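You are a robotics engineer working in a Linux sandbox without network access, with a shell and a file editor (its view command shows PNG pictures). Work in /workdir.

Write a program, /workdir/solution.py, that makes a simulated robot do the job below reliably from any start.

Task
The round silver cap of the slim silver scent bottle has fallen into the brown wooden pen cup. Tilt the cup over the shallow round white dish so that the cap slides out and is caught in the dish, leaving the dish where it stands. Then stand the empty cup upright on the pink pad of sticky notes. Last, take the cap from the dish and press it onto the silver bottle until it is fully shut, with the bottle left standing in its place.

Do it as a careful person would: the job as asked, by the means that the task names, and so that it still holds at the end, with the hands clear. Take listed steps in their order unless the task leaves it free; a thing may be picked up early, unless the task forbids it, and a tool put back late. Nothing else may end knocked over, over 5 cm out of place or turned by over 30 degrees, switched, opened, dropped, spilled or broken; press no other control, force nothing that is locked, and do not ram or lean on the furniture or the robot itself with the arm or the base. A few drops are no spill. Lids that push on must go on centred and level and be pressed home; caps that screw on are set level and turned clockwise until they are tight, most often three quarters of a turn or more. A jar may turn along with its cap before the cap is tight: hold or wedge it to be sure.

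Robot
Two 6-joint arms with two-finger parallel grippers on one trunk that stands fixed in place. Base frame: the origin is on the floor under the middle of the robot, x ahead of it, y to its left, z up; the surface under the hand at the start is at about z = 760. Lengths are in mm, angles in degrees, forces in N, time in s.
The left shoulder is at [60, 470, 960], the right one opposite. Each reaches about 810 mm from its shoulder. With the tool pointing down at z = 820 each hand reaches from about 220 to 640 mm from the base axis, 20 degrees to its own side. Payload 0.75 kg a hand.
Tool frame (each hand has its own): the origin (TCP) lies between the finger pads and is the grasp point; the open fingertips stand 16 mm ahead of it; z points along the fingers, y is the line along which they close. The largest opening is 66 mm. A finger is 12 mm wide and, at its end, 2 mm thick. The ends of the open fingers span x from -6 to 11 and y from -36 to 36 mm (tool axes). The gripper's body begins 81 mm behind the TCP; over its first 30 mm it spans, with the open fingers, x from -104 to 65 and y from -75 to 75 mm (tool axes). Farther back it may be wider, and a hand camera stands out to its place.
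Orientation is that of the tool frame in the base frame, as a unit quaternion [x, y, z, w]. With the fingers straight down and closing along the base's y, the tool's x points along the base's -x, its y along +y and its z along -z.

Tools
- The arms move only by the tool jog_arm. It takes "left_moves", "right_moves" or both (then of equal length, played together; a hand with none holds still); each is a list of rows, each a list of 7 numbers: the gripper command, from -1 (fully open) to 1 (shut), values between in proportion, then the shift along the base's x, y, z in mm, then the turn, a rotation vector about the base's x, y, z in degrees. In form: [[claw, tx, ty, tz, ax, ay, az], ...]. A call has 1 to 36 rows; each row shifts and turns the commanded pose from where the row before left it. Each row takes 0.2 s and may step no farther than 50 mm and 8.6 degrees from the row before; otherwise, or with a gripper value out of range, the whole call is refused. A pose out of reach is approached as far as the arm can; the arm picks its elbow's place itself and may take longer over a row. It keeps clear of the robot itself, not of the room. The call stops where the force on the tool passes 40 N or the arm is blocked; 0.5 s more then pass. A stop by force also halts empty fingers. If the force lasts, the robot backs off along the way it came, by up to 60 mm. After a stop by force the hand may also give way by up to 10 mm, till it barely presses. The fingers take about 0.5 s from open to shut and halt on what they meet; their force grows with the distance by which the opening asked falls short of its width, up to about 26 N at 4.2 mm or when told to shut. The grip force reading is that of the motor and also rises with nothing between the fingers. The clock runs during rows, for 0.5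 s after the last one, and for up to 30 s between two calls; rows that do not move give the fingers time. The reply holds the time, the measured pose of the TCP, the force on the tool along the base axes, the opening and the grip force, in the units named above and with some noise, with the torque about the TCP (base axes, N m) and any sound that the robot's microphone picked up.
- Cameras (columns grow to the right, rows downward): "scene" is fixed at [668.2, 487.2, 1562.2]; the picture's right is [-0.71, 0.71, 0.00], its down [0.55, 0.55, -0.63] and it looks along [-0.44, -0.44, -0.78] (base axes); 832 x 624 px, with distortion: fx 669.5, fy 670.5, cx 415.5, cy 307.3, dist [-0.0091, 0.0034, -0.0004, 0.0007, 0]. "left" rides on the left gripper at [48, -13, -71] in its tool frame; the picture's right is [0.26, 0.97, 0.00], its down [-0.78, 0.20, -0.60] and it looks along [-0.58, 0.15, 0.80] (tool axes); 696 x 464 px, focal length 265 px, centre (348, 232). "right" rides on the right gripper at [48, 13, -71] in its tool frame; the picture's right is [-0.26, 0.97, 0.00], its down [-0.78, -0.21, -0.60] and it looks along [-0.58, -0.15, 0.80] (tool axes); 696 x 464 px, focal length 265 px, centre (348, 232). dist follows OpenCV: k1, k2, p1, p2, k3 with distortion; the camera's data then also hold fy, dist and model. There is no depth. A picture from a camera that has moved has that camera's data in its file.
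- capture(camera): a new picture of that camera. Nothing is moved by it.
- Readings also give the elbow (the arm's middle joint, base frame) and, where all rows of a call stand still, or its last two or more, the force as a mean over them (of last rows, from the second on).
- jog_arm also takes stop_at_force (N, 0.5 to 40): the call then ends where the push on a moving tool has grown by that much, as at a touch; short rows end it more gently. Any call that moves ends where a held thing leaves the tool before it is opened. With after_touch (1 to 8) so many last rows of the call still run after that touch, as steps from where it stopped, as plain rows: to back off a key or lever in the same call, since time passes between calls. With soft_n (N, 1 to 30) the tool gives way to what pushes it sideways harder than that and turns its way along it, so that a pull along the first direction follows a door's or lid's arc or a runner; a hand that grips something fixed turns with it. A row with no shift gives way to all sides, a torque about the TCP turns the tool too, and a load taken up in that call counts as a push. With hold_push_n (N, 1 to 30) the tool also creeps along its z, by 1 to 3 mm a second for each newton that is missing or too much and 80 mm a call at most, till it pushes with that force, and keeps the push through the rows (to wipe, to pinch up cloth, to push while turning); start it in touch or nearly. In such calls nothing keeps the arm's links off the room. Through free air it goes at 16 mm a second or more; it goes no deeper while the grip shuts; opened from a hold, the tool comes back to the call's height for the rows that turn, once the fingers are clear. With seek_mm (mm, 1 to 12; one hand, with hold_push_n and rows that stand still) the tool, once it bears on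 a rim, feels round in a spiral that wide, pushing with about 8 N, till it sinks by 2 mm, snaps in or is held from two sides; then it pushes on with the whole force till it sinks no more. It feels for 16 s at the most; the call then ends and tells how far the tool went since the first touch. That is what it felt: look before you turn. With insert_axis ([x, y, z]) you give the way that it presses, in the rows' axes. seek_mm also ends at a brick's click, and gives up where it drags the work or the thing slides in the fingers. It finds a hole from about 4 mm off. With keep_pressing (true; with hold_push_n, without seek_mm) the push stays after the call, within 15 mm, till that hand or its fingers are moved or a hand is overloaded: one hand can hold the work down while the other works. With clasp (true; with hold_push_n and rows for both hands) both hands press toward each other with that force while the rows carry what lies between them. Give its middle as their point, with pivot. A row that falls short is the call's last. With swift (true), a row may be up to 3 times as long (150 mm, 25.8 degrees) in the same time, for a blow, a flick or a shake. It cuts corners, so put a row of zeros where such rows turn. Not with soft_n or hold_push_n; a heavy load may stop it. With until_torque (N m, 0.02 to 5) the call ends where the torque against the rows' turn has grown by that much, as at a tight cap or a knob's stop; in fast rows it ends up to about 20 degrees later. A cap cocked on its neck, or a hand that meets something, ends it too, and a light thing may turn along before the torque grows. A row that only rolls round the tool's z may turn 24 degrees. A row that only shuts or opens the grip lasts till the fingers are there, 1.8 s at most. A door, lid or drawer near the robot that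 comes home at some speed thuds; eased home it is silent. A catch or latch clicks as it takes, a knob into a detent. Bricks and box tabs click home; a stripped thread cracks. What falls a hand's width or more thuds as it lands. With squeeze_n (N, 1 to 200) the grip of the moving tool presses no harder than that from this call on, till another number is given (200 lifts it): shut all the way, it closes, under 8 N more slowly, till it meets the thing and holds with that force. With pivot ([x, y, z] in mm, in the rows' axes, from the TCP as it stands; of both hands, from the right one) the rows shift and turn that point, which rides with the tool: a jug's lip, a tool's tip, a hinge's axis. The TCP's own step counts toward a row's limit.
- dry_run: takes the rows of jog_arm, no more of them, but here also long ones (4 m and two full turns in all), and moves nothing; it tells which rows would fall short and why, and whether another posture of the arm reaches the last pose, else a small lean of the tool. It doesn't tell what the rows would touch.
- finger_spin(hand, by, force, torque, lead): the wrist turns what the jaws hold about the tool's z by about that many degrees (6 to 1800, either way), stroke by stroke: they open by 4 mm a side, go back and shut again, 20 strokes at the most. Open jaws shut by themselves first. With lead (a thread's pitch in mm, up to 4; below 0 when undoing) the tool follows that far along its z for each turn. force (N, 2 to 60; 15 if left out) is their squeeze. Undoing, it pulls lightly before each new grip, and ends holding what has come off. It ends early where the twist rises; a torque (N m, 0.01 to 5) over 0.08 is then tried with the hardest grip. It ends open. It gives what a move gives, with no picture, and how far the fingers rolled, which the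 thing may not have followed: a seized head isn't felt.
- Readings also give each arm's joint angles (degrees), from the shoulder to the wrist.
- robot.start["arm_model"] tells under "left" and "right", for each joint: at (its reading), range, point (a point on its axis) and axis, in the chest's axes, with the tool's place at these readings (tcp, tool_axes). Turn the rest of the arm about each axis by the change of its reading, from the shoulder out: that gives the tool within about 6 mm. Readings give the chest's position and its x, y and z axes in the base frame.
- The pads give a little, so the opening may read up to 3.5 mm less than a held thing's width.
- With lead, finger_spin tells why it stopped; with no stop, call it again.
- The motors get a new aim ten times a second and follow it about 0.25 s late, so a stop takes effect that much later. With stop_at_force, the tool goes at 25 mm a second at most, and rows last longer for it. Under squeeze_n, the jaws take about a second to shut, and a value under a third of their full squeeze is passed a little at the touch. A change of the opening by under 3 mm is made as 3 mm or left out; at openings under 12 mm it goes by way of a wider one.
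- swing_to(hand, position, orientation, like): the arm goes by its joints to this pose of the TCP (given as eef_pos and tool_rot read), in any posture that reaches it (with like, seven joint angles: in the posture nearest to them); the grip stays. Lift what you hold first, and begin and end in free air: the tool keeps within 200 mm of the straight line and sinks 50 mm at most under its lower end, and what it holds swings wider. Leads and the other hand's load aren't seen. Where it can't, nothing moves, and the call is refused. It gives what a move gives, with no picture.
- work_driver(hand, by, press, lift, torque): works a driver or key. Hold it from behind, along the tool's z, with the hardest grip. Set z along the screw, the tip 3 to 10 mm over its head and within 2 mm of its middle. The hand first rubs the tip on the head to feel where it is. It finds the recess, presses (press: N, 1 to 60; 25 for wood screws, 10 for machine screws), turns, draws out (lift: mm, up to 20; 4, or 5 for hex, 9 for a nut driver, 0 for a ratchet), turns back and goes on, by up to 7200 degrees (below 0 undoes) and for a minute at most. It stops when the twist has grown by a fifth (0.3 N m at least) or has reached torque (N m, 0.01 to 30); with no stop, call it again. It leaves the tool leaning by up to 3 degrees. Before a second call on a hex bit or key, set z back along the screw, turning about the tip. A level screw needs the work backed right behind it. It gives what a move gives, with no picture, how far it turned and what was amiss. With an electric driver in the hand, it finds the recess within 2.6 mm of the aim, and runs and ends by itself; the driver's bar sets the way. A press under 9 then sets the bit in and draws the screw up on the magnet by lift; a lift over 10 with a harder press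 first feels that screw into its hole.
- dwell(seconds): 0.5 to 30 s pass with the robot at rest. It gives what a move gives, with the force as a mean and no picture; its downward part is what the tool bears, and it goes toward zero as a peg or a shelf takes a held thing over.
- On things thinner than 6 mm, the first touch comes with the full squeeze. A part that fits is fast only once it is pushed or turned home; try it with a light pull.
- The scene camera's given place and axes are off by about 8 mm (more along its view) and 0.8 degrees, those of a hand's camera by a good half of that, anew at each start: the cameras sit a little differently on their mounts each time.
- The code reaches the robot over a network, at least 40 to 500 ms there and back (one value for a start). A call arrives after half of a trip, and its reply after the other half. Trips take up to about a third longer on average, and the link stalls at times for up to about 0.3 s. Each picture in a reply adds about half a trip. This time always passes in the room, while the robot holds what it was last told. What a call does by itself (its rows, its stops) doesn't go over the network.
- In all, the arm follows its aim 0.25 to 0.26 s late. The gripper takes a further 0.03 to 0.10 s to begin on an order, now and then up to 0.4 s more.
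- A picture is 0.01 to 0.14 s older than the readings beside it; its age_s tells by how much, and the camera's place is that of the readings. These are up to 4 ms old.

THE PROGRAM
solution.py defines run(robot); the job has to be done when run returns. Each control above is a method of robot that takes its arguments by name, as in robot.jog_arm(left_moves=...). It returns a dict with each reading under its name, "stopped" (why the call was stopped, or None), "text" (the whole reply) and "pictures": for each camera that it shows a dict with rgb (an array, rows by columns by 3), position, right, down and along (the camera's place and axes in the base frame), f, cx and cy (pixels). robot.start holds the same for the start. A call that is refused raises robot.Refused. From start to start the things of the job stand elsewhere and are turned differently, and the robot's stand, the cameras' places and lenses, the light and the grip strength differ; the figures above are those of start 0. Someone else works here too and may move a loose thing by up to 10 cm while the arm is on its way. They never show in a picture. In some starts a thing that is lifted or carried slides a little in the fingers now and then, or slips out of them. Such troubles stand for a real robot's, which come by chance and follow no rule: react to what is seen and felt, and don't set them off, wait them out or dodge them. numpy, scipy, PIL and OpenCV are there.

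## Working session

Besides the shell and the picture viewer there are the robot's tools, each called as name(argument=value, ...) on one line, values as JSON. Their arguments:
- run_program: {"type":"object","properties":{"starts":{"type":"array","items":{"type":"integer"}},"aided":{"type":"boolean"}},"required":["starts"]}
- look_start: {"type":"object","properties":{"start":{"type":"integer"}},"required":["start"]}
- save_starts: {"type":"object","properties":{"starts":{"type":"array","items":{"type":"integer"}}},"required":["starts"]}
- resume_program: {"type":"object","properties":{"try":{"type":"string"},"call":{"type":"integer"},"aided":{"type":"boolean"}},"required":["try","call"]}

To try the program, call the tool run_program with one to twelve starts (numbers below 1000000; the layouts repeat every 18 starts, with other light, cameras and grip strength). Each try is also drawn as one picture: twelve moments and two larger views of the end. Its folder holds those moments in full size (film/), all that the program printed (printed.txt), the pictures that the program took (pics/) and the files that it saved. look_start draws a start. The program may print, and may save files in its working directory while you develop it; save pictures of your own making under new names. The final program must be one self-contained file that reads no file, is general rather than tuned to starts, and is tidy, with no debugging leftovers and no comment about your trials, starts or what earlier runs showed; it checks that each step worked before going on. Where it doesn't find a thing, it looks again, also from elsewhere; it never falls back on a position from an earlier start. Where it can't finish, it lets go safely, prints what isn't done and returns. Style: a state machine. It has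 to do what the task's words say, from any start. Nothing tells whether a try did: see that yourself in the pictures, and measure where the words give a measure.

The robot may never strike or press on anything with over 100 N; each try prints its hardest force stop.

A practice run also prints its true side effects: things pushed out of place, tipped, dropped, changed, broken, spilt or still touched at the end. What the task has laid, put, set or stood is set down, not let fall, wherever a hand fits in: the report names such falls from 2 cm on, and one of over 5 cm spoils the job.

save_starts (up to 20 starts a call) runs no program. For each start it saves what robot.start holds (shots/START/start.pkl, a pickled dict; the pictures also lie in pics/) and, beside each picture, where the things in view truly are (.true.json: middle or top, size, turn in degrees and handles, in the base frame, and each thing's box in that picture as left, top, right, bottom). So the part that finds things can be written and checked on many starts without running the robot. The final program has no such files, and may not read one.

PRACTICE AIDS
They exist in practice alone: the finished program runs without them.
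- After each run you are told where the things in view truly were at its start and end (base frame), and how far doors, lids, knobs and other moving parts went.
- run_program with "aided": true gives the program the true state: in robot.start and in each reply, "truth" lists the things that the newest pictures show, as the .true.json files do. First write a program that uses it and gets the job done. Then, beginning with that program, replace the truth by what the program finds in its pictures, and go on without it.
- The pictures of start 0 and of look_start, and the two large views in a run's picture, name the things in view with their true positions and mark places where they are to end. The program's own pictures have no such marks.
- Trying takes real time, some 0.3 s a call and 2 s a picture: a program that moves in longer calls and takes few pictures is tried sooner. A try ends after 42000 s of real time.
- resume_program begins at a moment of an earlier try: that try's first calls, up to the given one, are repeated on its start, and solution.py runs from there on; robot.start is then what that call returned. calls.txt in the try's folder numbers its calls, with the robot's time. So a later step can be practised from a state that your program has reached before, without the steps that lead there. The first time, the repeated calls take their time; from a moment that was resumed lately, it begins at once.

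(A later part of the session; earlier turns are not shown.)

```bash
cd /workdir; sed -n 300,560p src/j_job.py; cat dev/h.py dev/sm.py
```

```text
    def measure_dish(self, view):
        seen = track(view, DISH, self.layout[DISH], 15, 2)
        note("dish", seen)
        if seen.fit < GOOD_FIT[DISH] - 0.12:
            raise Setback("the dish is not where it was")
        dish = pose(seen.frame[:3, 3], align(UP, seen.frame[:3, 2]))
        self.layout.measured(DISH, dish)
        return dish

    def find_cap(self):
        if self.look_for_cap(self.layout[DISH][:3, 3]):
            self.done.add(POURED)
            return self.reach_cap
        return self.search_table

    def search_table(self):
        self.park(self.arm)
        if any(self.look_for_cap(place) for place in self.layout.strays(self.layout.scene(), self.first_view)):
            return self.reach_cap
        if POURED in self.done:
            raise Setback("the cap is nowhere to be seen")
        self.cap_is_out = False
        return self.next_step()

    def reach_cap(self):
        layout = self.layout
        plan = self.either_arm(lambda arm, room: cap_plan(arm, room, self.cap, cap_holds(arm, room, layout[BOTTLE])))
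        handy = plan or handiness(self.rig.arms, layout.room(), layout[DISH], layout[BOTTLE])
        for least in (-0.5, -3.0, -6.0):
            plan = plan or self.either_arm(lambda arm, room: cap_turning(arm, room, self.cap, layout[DISH], handy, least))
        self.set_off(plan, "no hand can take the cap as it lies")
        self.arm.grip(plan.opening)
        return self.take_cap

    def take_cap(self):
        arm, cap = self.arm, self.cap
        held = inverse(self.plan.end) @ cap
        for step, doubt in ((1, 10), (2, 3), (3, 2), (4, 2)):
            view = arm.look()
            seen = track(view, CAP, cap, doubt, 3, kind=GlitteringSighting)
            note("cap", seen, seen.merit)
            if step == 1:
                seen = self.second_opinion(view, seen)
                if angle_between(seen.frame[:3, 2], cap[:3, 2]) > 22 and seen.merit > 1.1:
                    turning = align(cap[:3, 2], seen.frame[:3, 2])
                    self.cap = resting(turned(cap, turning, carry(cap, CAP.middle)), self.layout[DISH])
                    return self.reach_cap
            if seen.merit < 0.8:
                raise Setback("the cap is not where it was")
            cap = pose(seen.frame[:3, 3], align(cap[:3, 2], seen.frame[:3, 2]) @ cap[:3, :3])
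            arm.move(cap_approach(cap @ inverse(held))[step], 6, within=1.5 if step > 1 else 3)
        self.pick_up(CAP, held, 35)
        return self.next_step() if POURED in self.done else self.lay_cap

    def second_opinion(self, view, seen):
        """Searches afresh, from this second side, which way the cap points."""
        expected = carry(self.cap, CAP.middle)
        spot = view.at_height(view.pixels(carry(seen.frame, CAP.middle)), expected[2])
        other = search_cap(view, shifted(self.layout[DISH], spot - expected), spot)
        note("other", other, other and other.merit)
        return other if other and other.merit > seen.merit + 0.12 else seen

    def lay_cap(self):
        arm, room, dish = self.arm, self.layout.room(), self.layout[DISH]
        handy = handiness(self.rig.arms, room, dish, self.layout[BOTTLE]) if BOTTLE in self.layout.places else {}
        plan = (cap_laying(arm, room, arm.load, dish, handy)
                or cap_laying(arm, room, arm.load, dish, dict.fromkeys(range(0, 360, 20), 0.0)))
        if not plan:
            self.lower_onto(dish[:3, 3] + UP * 8)
            return self.next_step()
        self.set_off(plan, "")
        self.set_down(DISH, dish, lambda dish: laid(arm.load, dish, self.plan.heading, self.plan.dip), 36)
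        arm.move(cap_approach(arm.tool)[0], 8)
        return self.next_step()

    # -- the bottle

    def reach_bottle(self):
        arm, bottle = self.arm, self.layout[BOTTLE]
        plan = cap_fitting(arm, self.layout.room(), arm.load, bottle)
        if not plan:
            return self.lay_cap
        self.set_off(plan, "")
        self.gauge = Gauge(arm, bottle, plan.heading)
        if not self.gauge.measure(19):
            raise Setback("the bottle is not where it was")
        return self.post_watcher

    def post_watcher(self):
        arm, watcher, bottle = self.arm, self.rig.other(self.arm), self.layout[BOTTLE]
        room = self.layout.room([ball for posture in self.plan.path[::2] for ball in arm.balls(posture)])
        post = watch_post(watcher, room, bottle, self.plan.heading + 8 * arm.sign)
        note("plan", post)
        if post:
            with contextlib.suppress(Setback):
                self.travel(post.path[0], arm=watcher)
                watcher.grip(66)
                self.gauge.post(watcher)
        return self.bring_cap_over

    def bring_cap_over(self):
        arm, gauge = self.arm, self.gauge
        arm.move(cap_descent(arm, arm.load, gauge.bottle, gauge.heading)[1], 8, within=4)
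        if not gauge.measure(5):
            return self.reach_bottle
        return self.hook_cap

    def hook_cap(self):
        """Comes down in small steps, and stops before a rim that lands on the neck bears on it."""
        arm, gauge = self.arm, self.gauge
        shift = about_z(gauge.heading) @ [*next(self.aim_shifts), 0]
        for height in (28, 18):
            arm.move(shifted(gauge.target(height), shift), 6)
        looks, behind = [13, 8], 0.0
        for _ in range(40):
            if looks and gauge.foot[2] < looks[0]:
                looks = [height for height in looks if height < gauge.foot[2]]
                gauge.measure(2)
            height = gauge.foot[2]
            if height < -5.5 or behind > 4.5:
                break
            here, below = (gauge.target(each)[:3, 3] + shift for each in (height, height - 1.5))
            note("trail", about_z(-gauge.heading)[:2] @ (arm.tool[:3, 3] - here), height, behind)
            arm.creep(below - here + (0.4 if height > 3 else 0.2) * (here - arm.tool[:3, 3]))
            behind = max(0.0, 0.9 * behind + 1.5 + gauge.foot[2] - height) * (height < 8)
        follow_load(arm, arm.look())
        note("hooked", gauge.foot, shift)
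        return self.level_cap if gauge.foot[2] < -4 else self.lift_cap_off

    def lift_cap_off(self):
        arm, gauge = self.arm, self.gauge
        arm.move(shifted(arm.tool, arm.held[:3, 2] * 22), 5)
        gauge.measure(3)
        can_go_on = gauge.watcher and arm.trace([gauge.target(28), gauge.target(-8, 0)], arm.joints, -4)
        return self.hook_cap if can_go_on else self.reach_bottle

    def level_cap(self):
        """Turns the hooked cap upright about the neck inside it, and lets it drop on."""
        arm, hooked, pivot = self.arm, self.arm.tool, carry(self.arm.held, UP * 3)
        lean = turn_vector(align(arm.held[:3, 2], self.gauge.bottle[:3, 2]))
        for share in (0.25, 0.5, 0.75, 1.0):
            arm.move(shifted(turned(hooked, turn(share * lean), pivot), -UP * 3 * share), 4, within=2.5)
            note("level", self.gauge.foot)
        if self.gauge.foot[2] > -5.5:
            return self.lift_cap_off
        arm.load = None
        self.layout.places[CAPPED] = self.layout.places.pop(BOTTLE)
        arm.grip(45)
        arm.move(cap_approach(arm.tool)[0], 8)
        self.park(self.rig.other(arm))
        return self.reach_top

    def reach_top(self):
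        self.set_off(self.either_arm(lambda arm, room: cap_press(arm, room, self.layout[CAPPED])),
                     "no hand can press on the cap")
        self.arm.grip(0)
        return self.press_cap

    def press_cap(self):
        """Presses with the fingertips until the cap is heard to snap, and keeps them from pushing sideways."""
        arm, bottle, axes = self.arm, self.layout[CAPPED], self.plan.end[:3, :3]
        for height, doubt in ((22, 17), (12, 4), (6, 2)):
            view = arm.look()
            seen = track(view, CAPPED, bottle, doubt, 2, pivot=UP * CAPPED.height)
            note("capped", seen, view.agreement(CAP, seen.frame @ pose(UP * SEAT)), cap_cover(view, seen.frame @ pose(UP * SEAT)))
            if seen.fit < GOOD_FIT[CAPPED]:
                raise Setback("the cap is not seen on the bottle")
            bottle, cap = seen.frame, seen.frame @ pose(UP * SEAT)
            if view.agreement(CAP, cap)[0] + cap_cover(view, cap) < 0.5:
                self.layout.places[BOTTLE] = self.layout.places.pop(CAPPED)
                raise Setback("the cap is not on the bottle")
            arm.move(over_cap(bottle, axes, height), 5, within=2)
        touch = over_cap(bottle, axes, 0)[:3, 3]
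        for _ in range(50):
            arm.creep((touch - arm.tool[:3, 3]) * [0.5, 0.5, 0] - UP * 2)
            note("push", arm.tool[:3, 3] - touch, arm.reading("force"))
            force = arm.reading("force")
            if force[2] > 33 or size(force) > 37 or self.rig.heard("snap") or arm.tool[2, 3] < touch[2] - 12:
                break
        self.firm_presses += force[2] > 28 and arm.tool[2, 3] < touch[2] + 5
        for _ in range(30):
            arm.creep((touch - arm.tool[:3, 3]) * [0.5, 0.5, 0] + UP * 4)
            note("lift", arm.tool[:3, 3] - touch, arm.reading("force"))
            if arm.tool[2, 3] > touch[2] + 4:
                break
        arm.move(over_cap(bottle, axes, 40), 8)
        if not self.rig.heard("snap") and self.firm_presses < 2:
            return self.press_cap
        self.done.add(SHUT)
        return self.finish

    def finish(self):
        for arm in self.rig.arms:
            self.park(arm)
        self.layout.recheck(self.layout.scene())
        state = self.next_step()
        return None if state == self.finish else state

    # -- when something goes wrong

    def back_off(self, arm):
        """Frees a hand from whatever it is at."""
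        if arm.load and arm.opening < arm.load.shape.radius:
            arm.load = None
        if arm.tool[2, 3] > TABLE + 200:
            return
        if arm.load:
            away = arm.held[:3, 2] if arm.held[2, 2] > 0.8 else UP
            arm.move(shifted(arm.tool, away * 30), 8)
        else:
            arm.grip(min(66, arm.opening + 14))
            arm.move(shifted(arm.tool, UP * 10 - arm.tool[:3, 2] * 60), 8)

    def recover(self):
        for arm in (self.arm, self.rig.other(self.arm)):
            with contextlib.suppress(Setback):
                self.back_off(arm)
        for arm in (self.rig.other(self.arm), self.arm):
            with contextlib.suppress(Setback):
                self.park(arm)
        return self.survey

    def lower_onto(self, place):
        """Lowers the load onto a place, however it sits in the fingers, and opens the hand."""
        arm = self.arm
        self.set_off(overlook(arm, self.room(), place + UP * 40), "there is no room to put it down")
        points = carry(arm.tool, arm.load.points)
        down = shifted(arm.tool, place - np.r_[points[:, :2].mean(0), points[:, 2].min()])
        arm.move(shifted(down, UP * 30), 8)
        arm.lower(shifted(down, -UP * 5))
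        arm.load = None
        arm.grip(min(66, arm.opening + 14))
        arm.move(shifted(arm.tool, UP * 60), 8)

    def let_go(self):
        """Puts down whatever is still held, and takes both hands out of the way."""
        if self.arm.load:
            with contextlib.suppress(Setback):
                self.put_cup_down() if self.arm.load.shape is CUP else self.lay_cap()
        if self.arm.load:
            with contextlib.suppress(Setback):
                self.lower_onto(np.r_[self.cup_home[:2], TABLE])
        self.recover()


def run(robot):
    Job(robot).run()
"""Harness: runs the Job with logging; truth is only printed, never used."""
import sys; sys.path.insert(0,'/workdir/dev')
from lib import *
import traceback
N=dict(cup='wooden pen cup',dish='trinket dish',pad='sticky notes',bottle='silver scent bottle',cap='silver bottle cap')
SHOW=dict(down='cup pad cap',cup='cup',load='*',pad='pad cup',stood='cup pad',moved='cup dish pad bottle cap',cap='cap',dish='dish',tilt='cup cap dish',glitter='cap dish',bottle='rel',cross='rel',hooked='rel',level='rel',capped='rel',push='rel',lift='rel')
def fmt(w):
    if isinstance(w,S.Sighting): return f'<{w.fit:.2f}/{w.share:.2f} {w.frame[:3,3].round(1)} h{heading_of(w.frame[:3,2]):.0f} t{angle_between(w.frame[:3,2],UP):.0f}>'
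    if isinstance(w,S.Move): return f"{w.arm.name} {w.path[-1].round()} spare {w.spare:.0f} pitch {90-angle_between(w.end[:3,2],-UP):.0f} "+' '.join(f'{k}={getattr(w,k):.0f}' for k in('heading','lean','dip','opening') if hasattr(w,k))
    if isinstance(w,tuple): return ' '.join(map(fmt,w))
    if isinstance(w,(float,np.floating)): return f'{w:.2f}'
    if isinstance(w,np.ndarray): return str(w.round(1))
    return str(w)
def start(robot,Job=None,first=None,peek=True):
    so=sys.stdout; dbg=open('dbg.txt','w',buffering=1); spy=Spy(robot); job=(Job or S.Job)(spy); trail=[]; aided='truth' in robot.start; k=[0]
    def tell(keys):
        T=spy.truth; out=[]
        for key in keys.split():
            if key=='*': key=S.NAMES[job.arm.load.shape]
            if key=='rel' and N['cap'] in T and N['bottle'] in T: c,b=T[N['cap']],T[N['bottle']]; out.append(f"{np.array(c['centre'])-b['centre']+[0,0,40]} t{c['tilt']} b{b['tilt']}")
            elif N.get(key) in T: out.append(f"{key} {T[N[key]]['centre']} t{T[N[key]].get('tilt')}")
        return ' '.join(out)
    def note(what,*w):
        if what=='state': spy.tag=w[0]; print('--',w[0],spy.calls,job.rig.readings['time'],file=dbg); return
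        if what=='trail': trail.append('%.1f,%.1f,%.1f(%.0f)'%(*w[0],w[1],w[2])); return
        if what=='hooked': print('   ',*trail[-12:],file=dbg); trail.clear()
        if aided and peek:
            if what=='tilt' and w[0] in(90,130,153): job.rig.picture('scene')
            elif what=='tilt': return
            if what in('push','lift'):
                k[0]+=1
                if k[0]%4==0: job.arm.look()
        print(spy.calls,what,*map(fmt,w),'|',tell(SHOW.get(what,'')),file=dbg)
    class Tee:
        def write(s,t):
            dbg.write(t)
            if t.startswith(('Setback','Giving','Not')): so.write(t[:110]+' ')
            if t.startswith('Done'): so.write('+')
        def flush(s): pass
    S.note=note; sys.stdout=Tee()
    if first: job.begin=types.MethodType(first,job)
    try: job.run()
    except Exception: traceback.print_exc(file=dbg); print(traceback.format_exc()[-300:],file=so)
    finally: sys.stdout=so
def run(robot): start(robot)
"""Condensed view of dbg.txt: sm.py RUN_START ..."""
import re,sys,glob
for a in sys.argv[1:]:
    r,_,s=a.partition('_')
    for d in sorted(glob.glob(f'/workdir/runs/{int(r):03d}_start{s or "*"}')):
        out=[d.split('/')[-1]+':']; fits=[]
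        def flush():
            if fits: out.append('('+' '.join(f'{k}{min(v for kk,v in fits if kk==k):.2f}' for k in dict.fromkeys(k for k,_ in fits))+')'); fits.clear()
        for ln in open(d+'/dbg.txt'):
            if m:=re.match(r'-- (\w+) (\d+)',ln):
                flush()
                if m[1] in('take_cap','lay_cap','hook_cap','press_cap','recover','search_table','put_cup_back','pour','take_cup','stand_cup','find_cap','post_watcher'): out.append(f'{m[1].upper()}@{m[2]}')
            elif m:=re.match(r'\d+ plan (\w)\w+ \[(.*?)\] spare (\S+) pitch (\S+)',ln): flush(); out.append(f"[{m[1]} e{m[2].split()[2]} s{m[3]} p{m[4]}]")
            elif 'plan None' in ln: out.append('[NONE]')
            elif m:=re.match(r'\d+ hooked \[(.*?)\] .*\| (.*)',ln): flush(); out.append('hk'+m[1].split()[2]+' '+re.sub(r' +',' ',m[2]))
            elif m:=re.match(r"\d+ moved (\['.*?\])",ln): out.append('MOVED'+m[1])
            elif m:=re.match(r'\d+ glitter (\S+)',ln): out.append('g'+m[1])
            elif m:=re.match(r'\d+ find (\w+) <([\d.]+)',ln):
                if float(m[2])<.65: out.append(f'find-{m[1]}{m[2]}')
            elif m:=re.match(r'\d+ (load|cup|cap|pad|dish|bottle|capped|post|cross|stood) (?:[\d.]+ )?<([-\d.]+)',ln):
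                fits.append((m[1],float(m[2])))
                if m[1]=='load' and (n:=re.search(r'> \[(.*?)\] \[(.*?)\]',ln)):
                    v=[abs(float(x)) for x in n[1].split()]; w=[abs(float(x)) for x in n[2].split()]
                    if max(v)>4 or max(w)>5: out.append(f'SLID{max(v):.0f}/{max(w):.0f}@{ln.split()[0]}')
            elif ln.startswith(('Setback','Giving','Not done','Traceback')): flush(); out.append('!!'+ln.strip()[:70])
            elif m:=re.search(r'\[call (\d+) .*?(heard: \w+|stopped)',ln): out.append(f'<{m[2][-4:]}@{m[1]}>')
        flush(); print(*out); print()
```

```bash
cd /workdir; grep -n "" runs/039_start50/dbg.txt | sed -n '/reach_bottle/,$p' | cut -c1-260 | head -150
```

```text
61:-- reach_bottle 82 190.9
62:82 plan left [ 68.  48.  79.  58. -40. -44.] spare 56 pitch 11 heading=-34 | 
63:   [REFUSED swing_to it found no way there; nothing moved [ 63.   29.7   0.   87.7  77.  -11.2 -74.9] ]
64:   [REFUSED swing_to it found no way there; nothing moved [ 64.4  28.6   0.   90.8  84.3 -19.4 -75.1] ]
65:   [REFUSED swing_to it found no way there; nothing moved [ 65.7  27.5   0.   93.9  91.6 -27.7 -75.4] ]
66:87 load <0.60/0.76 [389.4 -35.5 883.2] h-37 t17> [-0.3 -0.1 -0.1] [-0.1  0.4  0.5] 23.10 | cap [388.0, -44.0, 905.0] t17
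67:87 bottle <0.49/0.83 [ 427.4 -112.5  758.2] h-34 t3> [-43.4  80.7   8.4] | [-36.  72. 126.] t17 b0
68:-- post_watcher 87 204.7
69:87 plan right [  21.   19.  114. -112.  -51.   63.] spare 21 pitch 40  | 
70:92 post <0.61/0.96 [ 398.7 -107.2  755.1] h136 t4> | 
71:-- bring_cap_over 92 218.3
72:95 load <0.61/0.75 [426.7 -85.9 896.4] h-35 t22> [-1.1  0.3  1. ] [-0.1  2.   0.3] 23.10 | cap [424.0, -91.0, 916.0] t21
73:95 bottle <0.77/0.56 [ 422.2 -121.2  762.9] h32 t5> [-3.9 30.1 17.1] | [  0.  25. 137.] t21 b0
74:96 cross <0.36/0.75 [385.1 -74.9 892.1] h-48 t19> <0.64/0.96 [ 398.7 -107.9  755.2] h135 t4> 2.53 [-5.7 31.9 17.1] | [  0.  25. 137.] t21 b0
75:-- hook_cap 96 225.3
76:102 load <0.62/0.77 [ 438.9 -119.2  890.7] h-20 t20> [-0.3  0.2  1.2] [ 0.1  0.2 -0.6] 23.10 | cap [435.0, -122.0, 910.0] t17
77:102 bottle <0.96/0.47 [ 423.5 -122.6  762. ] h40 t5> [ 7.8 -2.9 12.3] | [ 11.  -6. 131.] t17 b0
78:103 cross <0.48/0.80 [ 399.2 -111.   886.8] h-30 t15> <0.63/0.97 [ 398.7 -106.   754.9] h140 t4> -0.00 [ 7.8 -2.9 12.3] | [ 11.  -6. 131.] t17 b0
79:108 load <0.63/0.76 [ 434.4 -116.6  886.2] h-21 t20> [-0.2  0.4  0.5] [-0.1 -0.2  0.4] 23.10 | cap [430.0, -120.0, 906.0] t17
80:108 bottle <0.91/0.58 [ 424.1 -122.1  761.1] h38 t5> [ 2.7 -0.4  8.7] | [  6.  -4. 127.] t17 b0
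81:109 cross <0.45/0.83 [ 394.5 -105.3  883. ] h-31 t16> <0.63/0.97 [ 398.9 -106.1  755. ] h139 t4> 0.12 [ 2.6 -0.4  8.7] | [  6.  -4. 127.] t17 b0
82:124 load <0.56/0.78 [ 430.1 -118.3  880.6] h-12 t18> [ 0.3 -0.7  0.3] [ 0.2 -1.4 -1.2] 23.10 | cap [426.0, -121.0, 901.0] t16
83:    -0.8,-0.6,9.8(0) -1.0,-0.7,10.2(0) -0.9,-0.8,9.3(0) -1.3,-0.4,8.1(0) -1.3,-0.4,7.9(0) -1.3,-0.2,6.3(0) -1.0,-0.4,4.9(0) -1.0,-0.6,5.4(2) -1.0,-0.5,5.9(4) -1.0,0.0,3.8(3) -1.3,0.3,2.5(3) -1.5,-0.3,2.8(4)
84:124 hooked [-1.8 -2.1  3.1] [0. 0. 0.] | [  2.  -5. 122.] t16 b0
85:-- lift_cap_off 124 258.9
86:126 load <0.65/0.78 [ 437.  -118.1  888.9] h-14 t18> [-0.1  0.1  0.3] [0.  0.1 0. ] 23.10 | cap [432.0, -120.0, 909.0] t17
87:126 bottle <0.98/0.50 [ 423.7 -122.6  761.5] h39 t5> [ 5.6 -1.8 11. ] | [  8.  -4. 130.] t17 b0
88:127 cross <0.45/0.83 [ 397.1 -105.7  885.8] h-31 t15> <0.63/0.97 [ 398.7 -105.6  754.8] h141 t4> 0.26 [ 5.4 -1.6 11. ] | [  8.  -4. 130.] t17 b0
89:-- reach_bottle 127 262.4
90:127 plan left [ 48.  48.  80. -56. -41.  41.] spare 56 pitch 10 heading=278 | 
91:132 load <0.61/0.77 [454.1 -39.7 877.7] h-78 t19> [ 1.  -0.  -1.9] [-0.1  1.8  0.5] 23.10 | cap [436.0, -50.0, 893.0] t18
92:132 bottle <0.72/0.68 [ 442.3 -115.7  766.5] h28 t3> [ 6.8 73.4 -5.4] | [ 12.  66. 114.] t18 b0
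93:-- post_watcher 132 281.4
94:132 plan right [ 58.   8. 130.  78. -22. -58.] spare 7 pitch 40  | 
95:137 post <0.58/1.00 [ 424.4 -106.6  770.8] h122 t5> | 
96:-- bring_cap_over 137 294.0
97:139 load <0.66/0.78 [464.8 -84.6 906.5] h-74 t16> [-0.8  0.   0.2] [-0.  -0.3  0.2] 23.10 | cap [447.0, -94.0, 921.0] t16
98:139 bottle <0.89/0.48 [ 436.2 -116.1  767.9] h14 t3> [21.8 29.9 22. ] | [ 23.  22. 142.] t16 b0
99:140 cross <0.61/0.76 [436.3 -70.  911.9] h-111 t13> <0.60/1.00 [ 423.8 -106.6  771. ] h124 t4> -1.26 [21.7 28.7 22. ] | [ 23.  22. 142.] t16 b0
100:-- hook_cap 140 299.7
101:146 load <0.66/0.77 [ 446.  -119.3  897.3] h-69 t18> [ 0.2  0.1 -0.2] [ 0.   0.2 -0.2] 23.10 | cap [428.0, -129.0, 911.0] t17
102:146 bottle <0.82/0.44 [ 432.7 -114.2  767.2] h13 t4> [ 5.2 -6.9 13.6] | [  4. -13. 132.] t17 b0
103:147 cross <0.68/0.78 [ 419.7 -106.5  902.9] h-102 t14> <0.65/1.00 [ 423.9 -106.2  771.3] h127 t4> -0.13 [ 5.2 -7.1 13.6] | [  4. -13. 132.] t17 b0
104:152 load <0.71/0.76 [ 442.2 -115.   891.2] h-62 t17> [ 0.5 -0.2 -1. ] [ 0.3 -0.9 -1.7] 23.10 | cap [425.0, -125.0, 905.0] t17
105:152 bottle <0.72/0.57 [ 434.7 -113.   766.7] h9 t4> [ 0.4 -3.1  7.8] | [  1.  -9. 126.] t17 b0
106:153 cross <0.63/0.79 [ 415.5 -104.1  896.1] h-94 t13> <0.64/0.98 [ 423.7 -106.3  771.3] h126 t4> -1.01 [ 0.6 -4.1  7.8] | [  1.  -9. 126.] t17 b0
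107:164 load <0.62/0.77 [ 439.6 -112.1  883.8] h-60 t17> [ 0.3 -0.1 -0.7] [ 0.2  0.4 -1.1] 23.10 | cap [422.0, -124.0, 899.0] t16
108:    -0.1,0.3,10.2(0) 0.1,0.1,9.8(0) -0.6,-0.2,7.8(0) -0.9,-0.5,6.2(0) -0.9,-0.3,6.4(2) -0.8,-0.4,7.0(4) -0.8,-0.6,5.8(3) -0.8,-0.6,5.4(4) -0.5,-0.6,4.5(4) -0.5,-1.0,2.2(3) -0.5,-1.2,1.7(4) -0.5,-1.2,1.0(4)
109:164 hooked [-2.  -1.2  0.5] [ 0.2 -1.3  0. ] | [ -2.  -8. 120.] t16 b0
110:-- lift_cap_off 164 328.9
111:166 load <0.69/0.75 [ 443.9 -117.8  898.2] h-62 t17> [-0.9  0.1  0.8] [-0.2 -0.6  1.1] 23.10 | cap [426.0, -128.0, 912.0] t16
112:166 bottle <0.82/0.44 [ 432.9 -113.8  767.1] h13 t4> [ 2.7 -5.9 14.6] | [  2. -12. 133.] t16 b0
113:167 cross <0.65/0.79 [ 415.2 -107.1  903.1] h-97 t12> <0.66/1.00 [ 423.9 -106.2  770.9] h124 t4> -0.83 [ 2.9 -6.7 14.6] | [  2. -12. 133.] t16 b0
114:-- reach_bottle 167 332.2
115:167 plan left [ 48.  48.  80. -55. -41.  39.] spare 57 pitch 10 heading=278 | 
116:Setback in reach_bottle: the right arm has no free way.
117:-- recover 167 332.2
118:   [REFUSED swing_to it found no way there; nothing moved [ 29.9  16.    0.   81.7 -69.6  10.   64.7] ]
119:   [REFUSED swing_to it found no way there; nothing moved [ 27.1  11.2   0.   85.3 -63.   16.7  58.5] ]
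120:   [REFUSED swing_to it found no way there; nothing moved [ 24.2   6.3   0.   89.  -56.3  23.3  52.4] ]
121:-- survey 177 363.4
122:178 moved [] | cup [380.0, 324.0, 822.0] t0 dish [471.0, 95.0, 772.0] t0 pad [380.0, 324.0, 765.0] t0 bottle [424.0, -116.0, 819.0] t0 cap [280.0, 476.0, 1076.0] t54
123:-- reach_bottle 178 363.4
124:178 plan left [ 48.  48.  80. -55. -41.  39.] spare 57 pitch 10 heading=278 | 
125:182 load <0.78/0.74 [453.7 -42.8 877.2] h-137 t3> [-0.9 -0.3  6.9] [ -0.8 -14.8   2.8] 23.10 | cap [434.0, -51.0, 893.0] t6
126:182 bottle <0.73/0.65 [ 441.8 -114.4  766.1] h12 t3> [ 6.5 70.4 -5.6] | [ 10.  65. 114.] t6 b0
127:-- post_watcher 182 374.5
128:182 plan right [ 62.   4. 135.  81. -24. -58.] spare 27 pitch 40  | 
129:187 post <0.53/1.00 [ 423.4 -105.9  772.3] h105 t5> | 
130:-- bring_cap_over 187 388.4
131:191 load <0.78/0.74 [465.  -92.5 905.4] h-70 t16> [0.  0.3 0.9] [ 0.2 -1.9 -0.4] 23.10 | cap [451.0, -99.0, 916.0] t20
132:191 bottle <0.74/0.73 [ 435.3 -115.2  770.3] h-44 t3> [25.6 26.5 18.4] | [ 27.  17. 137.] t20 b0
133:192 cross <0.38/0.74 [447.  -67.8 909. ] h-73 t10> <0.53/1.00 [ 422.9 -106.   772.2] h102 t5> -1.24 [25.5 25.3 18.4] | [ 27.  17. 137.] t20 b0
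134:-- hook_cap 192 396.7
135:Setback in hook_cap: the left arm cannot make a straight move.
136:-- recover 192 396.7
137:   [REFUSED swing_to it found no way there; nothing moved [ 25.2  11.5   0.   79.6 -77.1  10.1  71. ] ]
138:   [REFUSED swing_to it found no way there; nothing moved [ 22.5   6.6   0.   83.8 -69.   17.4  63.5] ]
139:   [REFUSED swing_to it found no way there; nothing moved [ 19.9   1.7   0.   88.1 -60.8  24.8  56. ] ]
140:-- survey 201 425.7
141:202 moved [] | cup [380.0, 324.0, 822.0] t0 dish [471.0, 95.0, 772.0] t0 pad [380.0, 324.0, 765.0] t0 bottle [424.0, -116.0, 819.0] t0 cap [274.0, 476.0, 1068.0] t47
142:-- reach_bottle 202 425.7
143:202 plan left [ 66.  44.  74.  93. -28. -77.] spare 65 pitch 26 heading=-34 | 
144:206 load <0.73/1.00 [402.2 -42.3 875.5] h-33 t14> [13.5 -0.4 10.7] [ 0.2 -3.3 -0.7] 23.00 | cap [399.0, -44.0, 892.0] t18
145:206 bottle <0.78/0.89 [ 427.8 -123.   765.6] h35 t4> [-32.5  75.8  -6.6] | [-25.  72. 113.] t18 b0
146:-- post_watcher 206 437.2
147:206 plan right [  21.   19.  114. -112.  -51.   63.] spare 10 pitch 40  | 
148:211 post <0.67/0.96 [ 398.2 -106.7  756. ] h-153 t3> | 
149:-- bring_cap_over 211 452.5
150:214 load <0.65/0.99 [430.1 -91.  906.5] h-23 t22> [ 0.7  0.1 -2. ] [ 0.1  3.3 -0.2] 23.00 | cap [428.0, -92.0, 920.0] t23
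151:214 bottle <0.82/0.53 [ 428.2 -127.3  767.1] h52 t4> [-3.  30.  22.9] | [  4.  24. 141.] t23 b0
152:215 cross <0.47/0.96 [387.7 -82.7 895.9] h-35 t21> <0.64/0.95 [ 398.3 -107.9  756.1] h-160 t3> 0.85 [-3.6 30.6 22.9] | [  4.  24. 141.] t23 b0
153:-- hook_cap 215 459.5
154:Setback in hook_cap: the left arm cannot make a straight move.
155:-- recover 215 459.5
156:   [REFUSED swing_to it found no way there; nothing moved [ 34.1   9.8   0.   80.9  89.5   8.4 -79.7] ]
157:   [REFUSED swing_to it found no way there; nothing moved [ 30.3   4.8   0.   85.3  79.5  16.4 -70.9] ]
158:   [REFUSED swing_to it found no way there; nothing moved [ 26.5  -0.2   0.   89.6  69.6  24.3 -62. ] ]
159:-- survey 224 490.3
160:225 moved [] | cup [380.0, 324.0, 822.0] t0 dish [471.0, 95.0, 772.0] t0 pad [380.0, 324.0, 765.0] t0 bottle [424.0, -116.0, 819.0] t0 cap [270.0, 479.0, 1061.0] t49
161:-- reach_bottle 225 490.3
162:-- lay_cap 225 490.3
163:225 plan left [  51.   39.   89.  -33.   40. -105.] spare 7 pitch 64 heading=180 dip=0 | 
164:227 load <0.54/0.99 [486.  105.9 805.7] h-179 t86> [-1.4  0.6  3. ] [ 0.2 -2.6 -0.5] 23.00 | cap [464.0, 93.0, 809.0] t87
165:227 dish <1.01/0.64 [472.7 107.7 758.5] h-3 t6> | dish [471.0, 95.0, 772.0] t0
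166:230 load <0.49/0.98 [491.6 108.4 801.5] h180 t90> [-0.3 -0.6 -0.4] [-0.2 -0.4  0.4] 23.00 | cap [468.0, 94.0, 803.0] t90
167:230 dish <0.93/0.72 [474.5 108.5 758.8] h-11 t4> | dish [471.0, 95.0, 772.0] t0
168:232 load <0.63/0.98 [494.2 109.6 791.1] h-179 t89> [ 0.1  1.  -0.5] [-0.1 -0.7  0.1] 23.00 | cap [471.0, 95.0, 792.0] t91
169:232 dish <0.88/0.67 [475.3 108.6 758.4] h-1 t3> | dish [471.0, 95.0, 772.0] t0
170:233 down [19.3 -0.  21.5] [0.5, -1.6, 8.2] | cup [380.0, 324.0, 822.0] t0 pad [380.0, 324.0, 765.0] t0 cap [470.0, 95.0, 780.0] t90
171:-- find_cap 235 515.8
172:235 plan left [42. 38. 73. -0. 63. -0.] spare 42 pitch 85  | 
173:237 dish <0.93/0.77 [471.5 101.7 760.2] h2 t2> | dish [472.0, 95.0, 772.0] t0
174:237 cap 0.92 <0.78/1.00 [488.1 103.  781.6] h180 t90> 1.70 | cap [470.0, 95.0, 780.0] t90
175:-- reach_cap 237 524.0
176:237 plan left [  46.   44.   77.  -13.   50. -127.] spare 2 pitch 76 opening=42 | 
177:-- take_cap 239 533.7
178:240 cap <0.58/1.00 [488.4 104.2 779.3] h180 t88> 1.53 | cap [470.0, 95.0, 780.0] t90
179:240 other <0.57/1.00 [488.2 104.2 780.8] h179 t86> 1.52 | 
180:242 cap <0.66/1.00 [489.8 103.9 780.5] h179 t89> 1.52 | cap [470.0, 95.0, 780.0] t90
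181:244 cap <0.77/1.00 [490.9 103.9 779.8] h179 t86> 1.63 | cap [470.0, 95.0, 780.0] t90
182:246 cap <0.82/1.00 [491.3 103.4 779.9] h179 t86> 1.65 | cap [470.0, 95.0, 780.0] t90
183:250 load <0.80/0.74 [492.7 102.9 813.5] h179 t87> [ 0.2  0.4 -1.2] [ 0.1  1.8 -0.3] 23.20 | cap [472.0, 96.0, 814.0] t90
184:-- reach_bottle 250 548.2
185:250 plan left [ 67.  49.  78.  57. -40. -44.] spare 53 pitch 10 heading=-34 | 
186:   [REFUSED swing_to it found no way there; nothing moved [ 61.6  29.5   0.   87.9  70.6  -8.1 -85. ] ]
187:   [REFUSED swing_to it found no way there; nothing moved [ 63.3  28.8   0.   90.4  77.9 -16.1 -80.2] ]
188:   [REFUSED swing_to it found no way there; nothing moved [ 65.   28.1   0.   93.   85.1 -24.1 -75.3] ]
189:255 load <0.61/0.76 [389.4 -35.  881.7] h-34 t16> [ 1.6 -0.6  1.2] [ 0.  -0.4 -0.1] 23.20 | cap [387.0, -43.0, 904.0] t16
190:255 bottle <0.54/0.82 [ 424.6 -116.9  758.7] h22 t5> [-44.2  78.2   6.6] | [-37.  73. 125.] t16 b0
191:-- post_watcher 255 562.5
192:255 plan right [  21.   19.  114. -112.  -51.   64.] spare 18 pitch 40  | 
193:260 post <0.71/0.96 [ 398.4 -104.5  754.8] h-167 t3> | 
194:-- bring_cap_over 260 577.1
195:263 load <0.65/0.77 [426.7 -83.  899.1] h-19 t22> [-2.3  0.3  2. ] [ 0.3  1.8 -1.4] 23.20 | cap [424.0, -86.0, 919.0] t19
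196:263 bottle <0.84/0.50 [ 422.1 -122.4  763.3] h38 t5> [-3.5 32.9 19.5] | [  0.  30. 140.] t19 b0
197:264 cross <0.39/0.74 [383.5 -78.  893.4] h-34 t16> <0.69/0.95 [ 398.2 -107.   755.3] h180 t3> 5.21 [-6.2 35.9 19.5] | [  0.  30. 140.] t19 b0
198:-- hook_cap 264 584.2
199:270 load <0.65/0.77 [ 440.4 -119.6  892.4] h-22 t19> [ 0.1 -0.1 -0.3] [-0.1  0.2  0.8] 23.20 | cap [436.0, -123.0, 912.0] t16
200:270 bottle <0.93/0.37 [ 423.4 -122.7  761.8] h38 t5> [ 9.3 -3.  14.2] | [ 12.  -7. 133.] t16 b0
201:271 cross <0.53/0.78 [ 400.6 -113.2  888.5] h-45 t15> <0.72/0.96 [ 398.2 -104.3  755.1] h-160 t3> 0.02 [ 9.3 -3.  14.2] | [ 12.  -7. 133.] t16 b0
202:277 load <0.71/0.76 [ 434.9 -115.6  885.8] h-23 t19> [ 0.5  0.1 -0.2] [-0.1 -0.4  0.7] 23.20 | cap [431.0, -119.0, 906.0] t16
203:277 bottle <0.92/0.53 [ 423.9 -122.1  761.2] h40 t5> [3.5 0.2 8.2] | [  7.  -3. 127.] t16 b0
204:278 cross <0.53/0.76 [ 395.4 -110.9  881.8] h-44 t14> <0.72/0.93 [ 398.6 -104.4  755. ] h-159 t3> 0.08 [3.4 0.2 8.2] | [  7.  -3. 127.] t16 b0
205:288 load <0.66/0.77 [ 434.2 -115.5  883.1] h-21 t18> [-0.2 -0.3  0.2] [ 0.   0.2 -0.1] 23.20 | cap [430.0, -119.0, 904.0] t15
206:    1.1,-0.6,10.3(0) 0.8,-0.2,9.3(0) -0.7,-0.3,8.7(0) -1.2,-1.2,8.2(0) -1.2,-1.4,8.3(0) -1.2,-1.4,8.7(0) -1.3,-1.1,7.6(0) -1.3,-0.7,6.3(0) -1.2,-0.6,5.2(1) -1.2,-0.6,5.7(2) -1.0,-0.4,4.8(3) -1.1,-0.5,5.2(4)
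207:288 hooked [2.7 0.3 5.6] [1.1 0.7 0. ] | [  6.  -3. 125.] t15 b0
208:-- lift_cap_off 288 612.9
209:290 load <0.62/0.77 [ 440.1 -118.3  896.5] h-23 t18> [ 0.1  0.1 -0.1] [-0.1  0.   0.4] 23.20 | cap [436.0, -121.0, 916.0] t16
210:290 bottle <0.93/0.29 [ 423.9 -123.2  761.9] h43 t5> [ 9.4 -1.3 18.2] | [ 12.  -5. 137.] t16 b0
```

```bash
cd /workdir; cat dev/lib.py; cat dev/t49.py; cat dev/t31.py; cat dev/mont.py
```

```text
import sys,glob,pickle,json,types,time,os
import numpy as np, cv2
np.set_printoptions(suppress=True,linewidth=200,precision=2)
def source(): return ''.join(open(f).read() for f in sorted(glob.glob('/workdir/src/[a-z]_*.py')))
S=types.ModuleType('S'); exec(compile(source(),'src','exec'),S.__dict__); S.note=lambda *a:None
globals().update({k:v for k,v in S.__dict__.items() if not k.startswith('__')})
def rundir(run):
    r,_,s=str(run).partition('_'); return glob.glob(f'/workdir/runs/{int(r):03d}_'+(f'start{s}' if s else '*'))[0]
from spy import Spy,read_log
def load(run):
    d=rundir(run)
    return read_log(d+'/log.pks') if os.path.exists(d+'/log.pks') else pickle.load(open(d+'/log.pkl','rb'))
def shot(s):
    d=pickle.load(open(f'/workdir/shots/{s}/start.pkl','rb'))
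    return d,{t['name']:t for c in('left','right','scene') for t in json.load(open(f'/workdir/shots/{s}/pics/000_{c}.true.json'))['things']}
S_NAMES=S.NAMES if hasattr(S,'NAMES') else None
NAMES=dict(cup='wooden pen cup',dish='trinket dish',pad='sticky notes',bottle='silver scent bottle',cap='silver bottle cap')
def tpose(t): return pose([*t['centre'][:2],t['foot_top_z'][0]],about_z(t['yaw']))
def draw(view,items,at=None,z=3,w=400,h=400,text='',gamma=1):
    im=np.clip(255*(view.image[:,:,::-1]/255)**gamma,0,255).astype(np.uint8); im[view.free==0]//=2
    c=view.pixels(np.array(at,float)) if at is not None else np.array(im.shape[1::-1])/2
    o=np.array([w/2,h/2])-c*z; im=cv2.warpAffine(im,np.c_[np.eye(2)*z,o],(w,h),flags=cv2.INTER_CUBIC)
    for k,(sh,f) in enumerate(items):
        _,u,_=view.outline(sh,f)
        for a in u[view.shows(u)]: cv2.circle(im,tuple(((a*z+o)*16).astype(int)),14,[(0,255,0),(0,0,255),(255,128,0),(0,255,255)][k%4],-1,cv2.LINE_AA,4)
    cv2.putText(im,text,(4,16),0,.5,(0,255,255),1,cv2.LINE_AA); return im
def sheet(ims,cols,path='/workdir/tmp/m.png'):
    ims=list(ims)
    while len(ims)%cols: ims.append(np.zeros_like(ims[0]))
    cv2.imwrite(path,np.vstack([np.hstack(ims[i:i+cols]) for i in range(0,len(ims),cols)]))
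def tool_of(read,h): return pose(read[h+'_eef_pos'],Rotation.from_quat(read[h+'_tool_rot']).as_matrix())
def mount_of(start,h):
    v=View(start['pictures'][h]); T=tool_of(start,h); F=Fingers(start[h+'_gripper_width'])
    pr=Prior(T,5,.5); best=None
    for c in sweep(v,F,[shifted(T,d*unit(T[:3,3]-v.eye)) for d in(-10,-6,-3,0,3,6,10)],35,3):
        c=refine([v],F,c,pr); a=v.agreement(F,c)[0]
        if best is None or a>best[0]: best=(a,c)
    return T,best[1],best[0]
def hand_view(l,corr):
    h=l['cam']; T=tool_of(l['read'],h); v=View(l['pic']); v.camera=T@corr@inverse(T)@v.camera
    for w in Fingers(l['read'][h+'_gripper_width']).wedges: v.hide(carry(T,w))
    return v
from t31 import *
import h
def closeness(view,shape,frame,blur):
    _,pixels,normals=view.outline(shape,frame); seen=view.shows(pixels)
    if seen.sum()<12: return 0
    s=cv2.remap(view.field(blur),pixels[seen][None].astype(np.float32),None,cv2.INTER_LINEAR)[0]
    return float((s*doubled(normals[seen])).sum(1).mean()*math.sqrt(seen.mean()))
ims=[]
for run,calls in(('39_41',(28,43,79)),('35_8',(25,27,32))):
  for l,m in views(run):
    if l['call'] in calls:
        v=hand_view(l,m); T=tool_of(l['read'],l['cam']); t=time.time(); c=[x for x in l['truth'] if x['name']==NAMES['cup']]
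        seeds=[inverse(pose(UP*ht+[off,0,0]-aim(0,p)@[3,0,6],aim(0,p))) for p in range(-40,150,5) for ht in range(8,60,6) for off in(-15,-10,-5,0,5,10,15)]
        seeds=[T@s for s in seeds if could_be_held(CUP,s)]; n=len(seeds)
        seeds.sort(key=lambda s:-closeness(v,CUP,s,5))
        F=[Sighting(v,CUP,refine([v],CUP,s,Prior(s,4,4),(16,12,8,5,3,2,1.5))) for s in seeds[:40]]; F.sort(key=lambda s:-s.merit)
        print(run,l['call'],n,round(time.time()-t,1),c and c[0]['tilt'])
        for s in F[:3]: f=inverse(s.frame)@T; print('   ',h.fmt(s),carry(f,[3,0,6]),round(90-angle_between(f[:3,2],-UP)),could_be_held(CUP,inverse(f)))
        ims.append(draw(v,[(CUP,F[0].frame)],None,.85,600,400,gamma=.5))
sheet(ims,3)
from lib import *
import re
def logged(run):
    """call -> list of (kind, fit, place, heading, tilt) from dbg"""
    out={}
    for ln in open(rundir(run)+'/dbg.txt'):
        m=re.match(r'(\d+) (\w+) (?:[\d.]+ )?<([-\d.]+)/([\d.]+) \[([^\]]*)\] h(-?\d+) t(\d+)>',ln)
        if m: out.setdefault(int(m[1]),[]).append((m[2],float(m[3]),np.array(m[5].split(),float),float(m[6]),float(m[7])))
    return out
def views(run):
    L=load(run); mounts={}
    for l in L:
        if l['cam']=='scene': continue
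        if l['cam'] not in mounts or l['tag']=='begin':
            if l['call']==0 and l['tag']=='': continue
            T,F,_=mount_of(dict(l['read'],pictures={l['cam']:l['pic']}),l['cam']); mounts[l['cam']]=inverse(F)@T; continue
        yield l,mounts[l['cam']]
if __name__=='__main__':
    ims=[]
    for run,calls in (('36_2',(68,94,141,196,201,236,242)),('36_6',None),('36_0',None),('36_8',None)):
        lg=logged(run); k=0
        for l,m in views(run):
            e=[x for x in lg.get(l['call'],[]) if x[0] in('cap','load')]
            if not e or (calls and l['call'] not in calls): continue
            if not calls and l['tag'] not in('take_cap',): continue
            k+=1
            if not calls and k not in(1,4,5): continue
            v=hand_view(l,m); _,fit,p,h,t=e[0]; f=pose(p,aim(h,t-90)); f=refine([v],CAP,f,Prior(f,1,1),(1.5,1.5))
            c=carry(f,CAP.middle); z=v.depths(c)/265*8
            ims.append(draw(v,[(CAP,f)],c,z,400,400,f"{run} {l['call']} {v.agreement(CAP,f)[0]:.2f}"))
    sheet(ims,4)
from lib import *
def grid(ims,cols,w=660):
    out=[]
    for im in ims:
        s=min(w/im.shape[1],w*2/3/im.shape[0]); t=cv2.resize(im,None,fx=s,fy=s,interpolation=cv2.INTER_AREA if s<1 else cv2.INTER_CUBIC)
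        c=np.zeros((int(w*2/3)+1,w+1,3),np.uint8); c[:t.shape[0],:t.shape[1]]=t; out.append(c)
    while len(out)%cols: out.append(np.zeros_like(out[0]))
    return np.vstack([np.hstack(out[i:i+cols]) for i in range(0,len(out),cols)])
if __name__=='__main__':
    # usage: mont.py cols RUN[_start]:python-filter ...   (filter on i, tag, cam, n)
    cols=int(sys.argv[1]); ims=[]
    for a in sys.argv[2:]:
        r,e=a.split(':',1); L=load(r)
        for i,l in enumerate(L):
            if eval(e,dict(i=i,tag=l['tag'],cam=l['cam'],n=len(L),call=l["call"])):
                im=np.ascontiguousarray(l['pic']['rgb'][:,:,::-1]); cv2.putText(im,f"{r} {i} {l['tag']}",(5,22),0,0.8,(0,255,0),2); ims.append(im)
    cv2.imwrite('/workdir/tmp/m.png',grid(ims,cols,min(696,1800//cols)))
```

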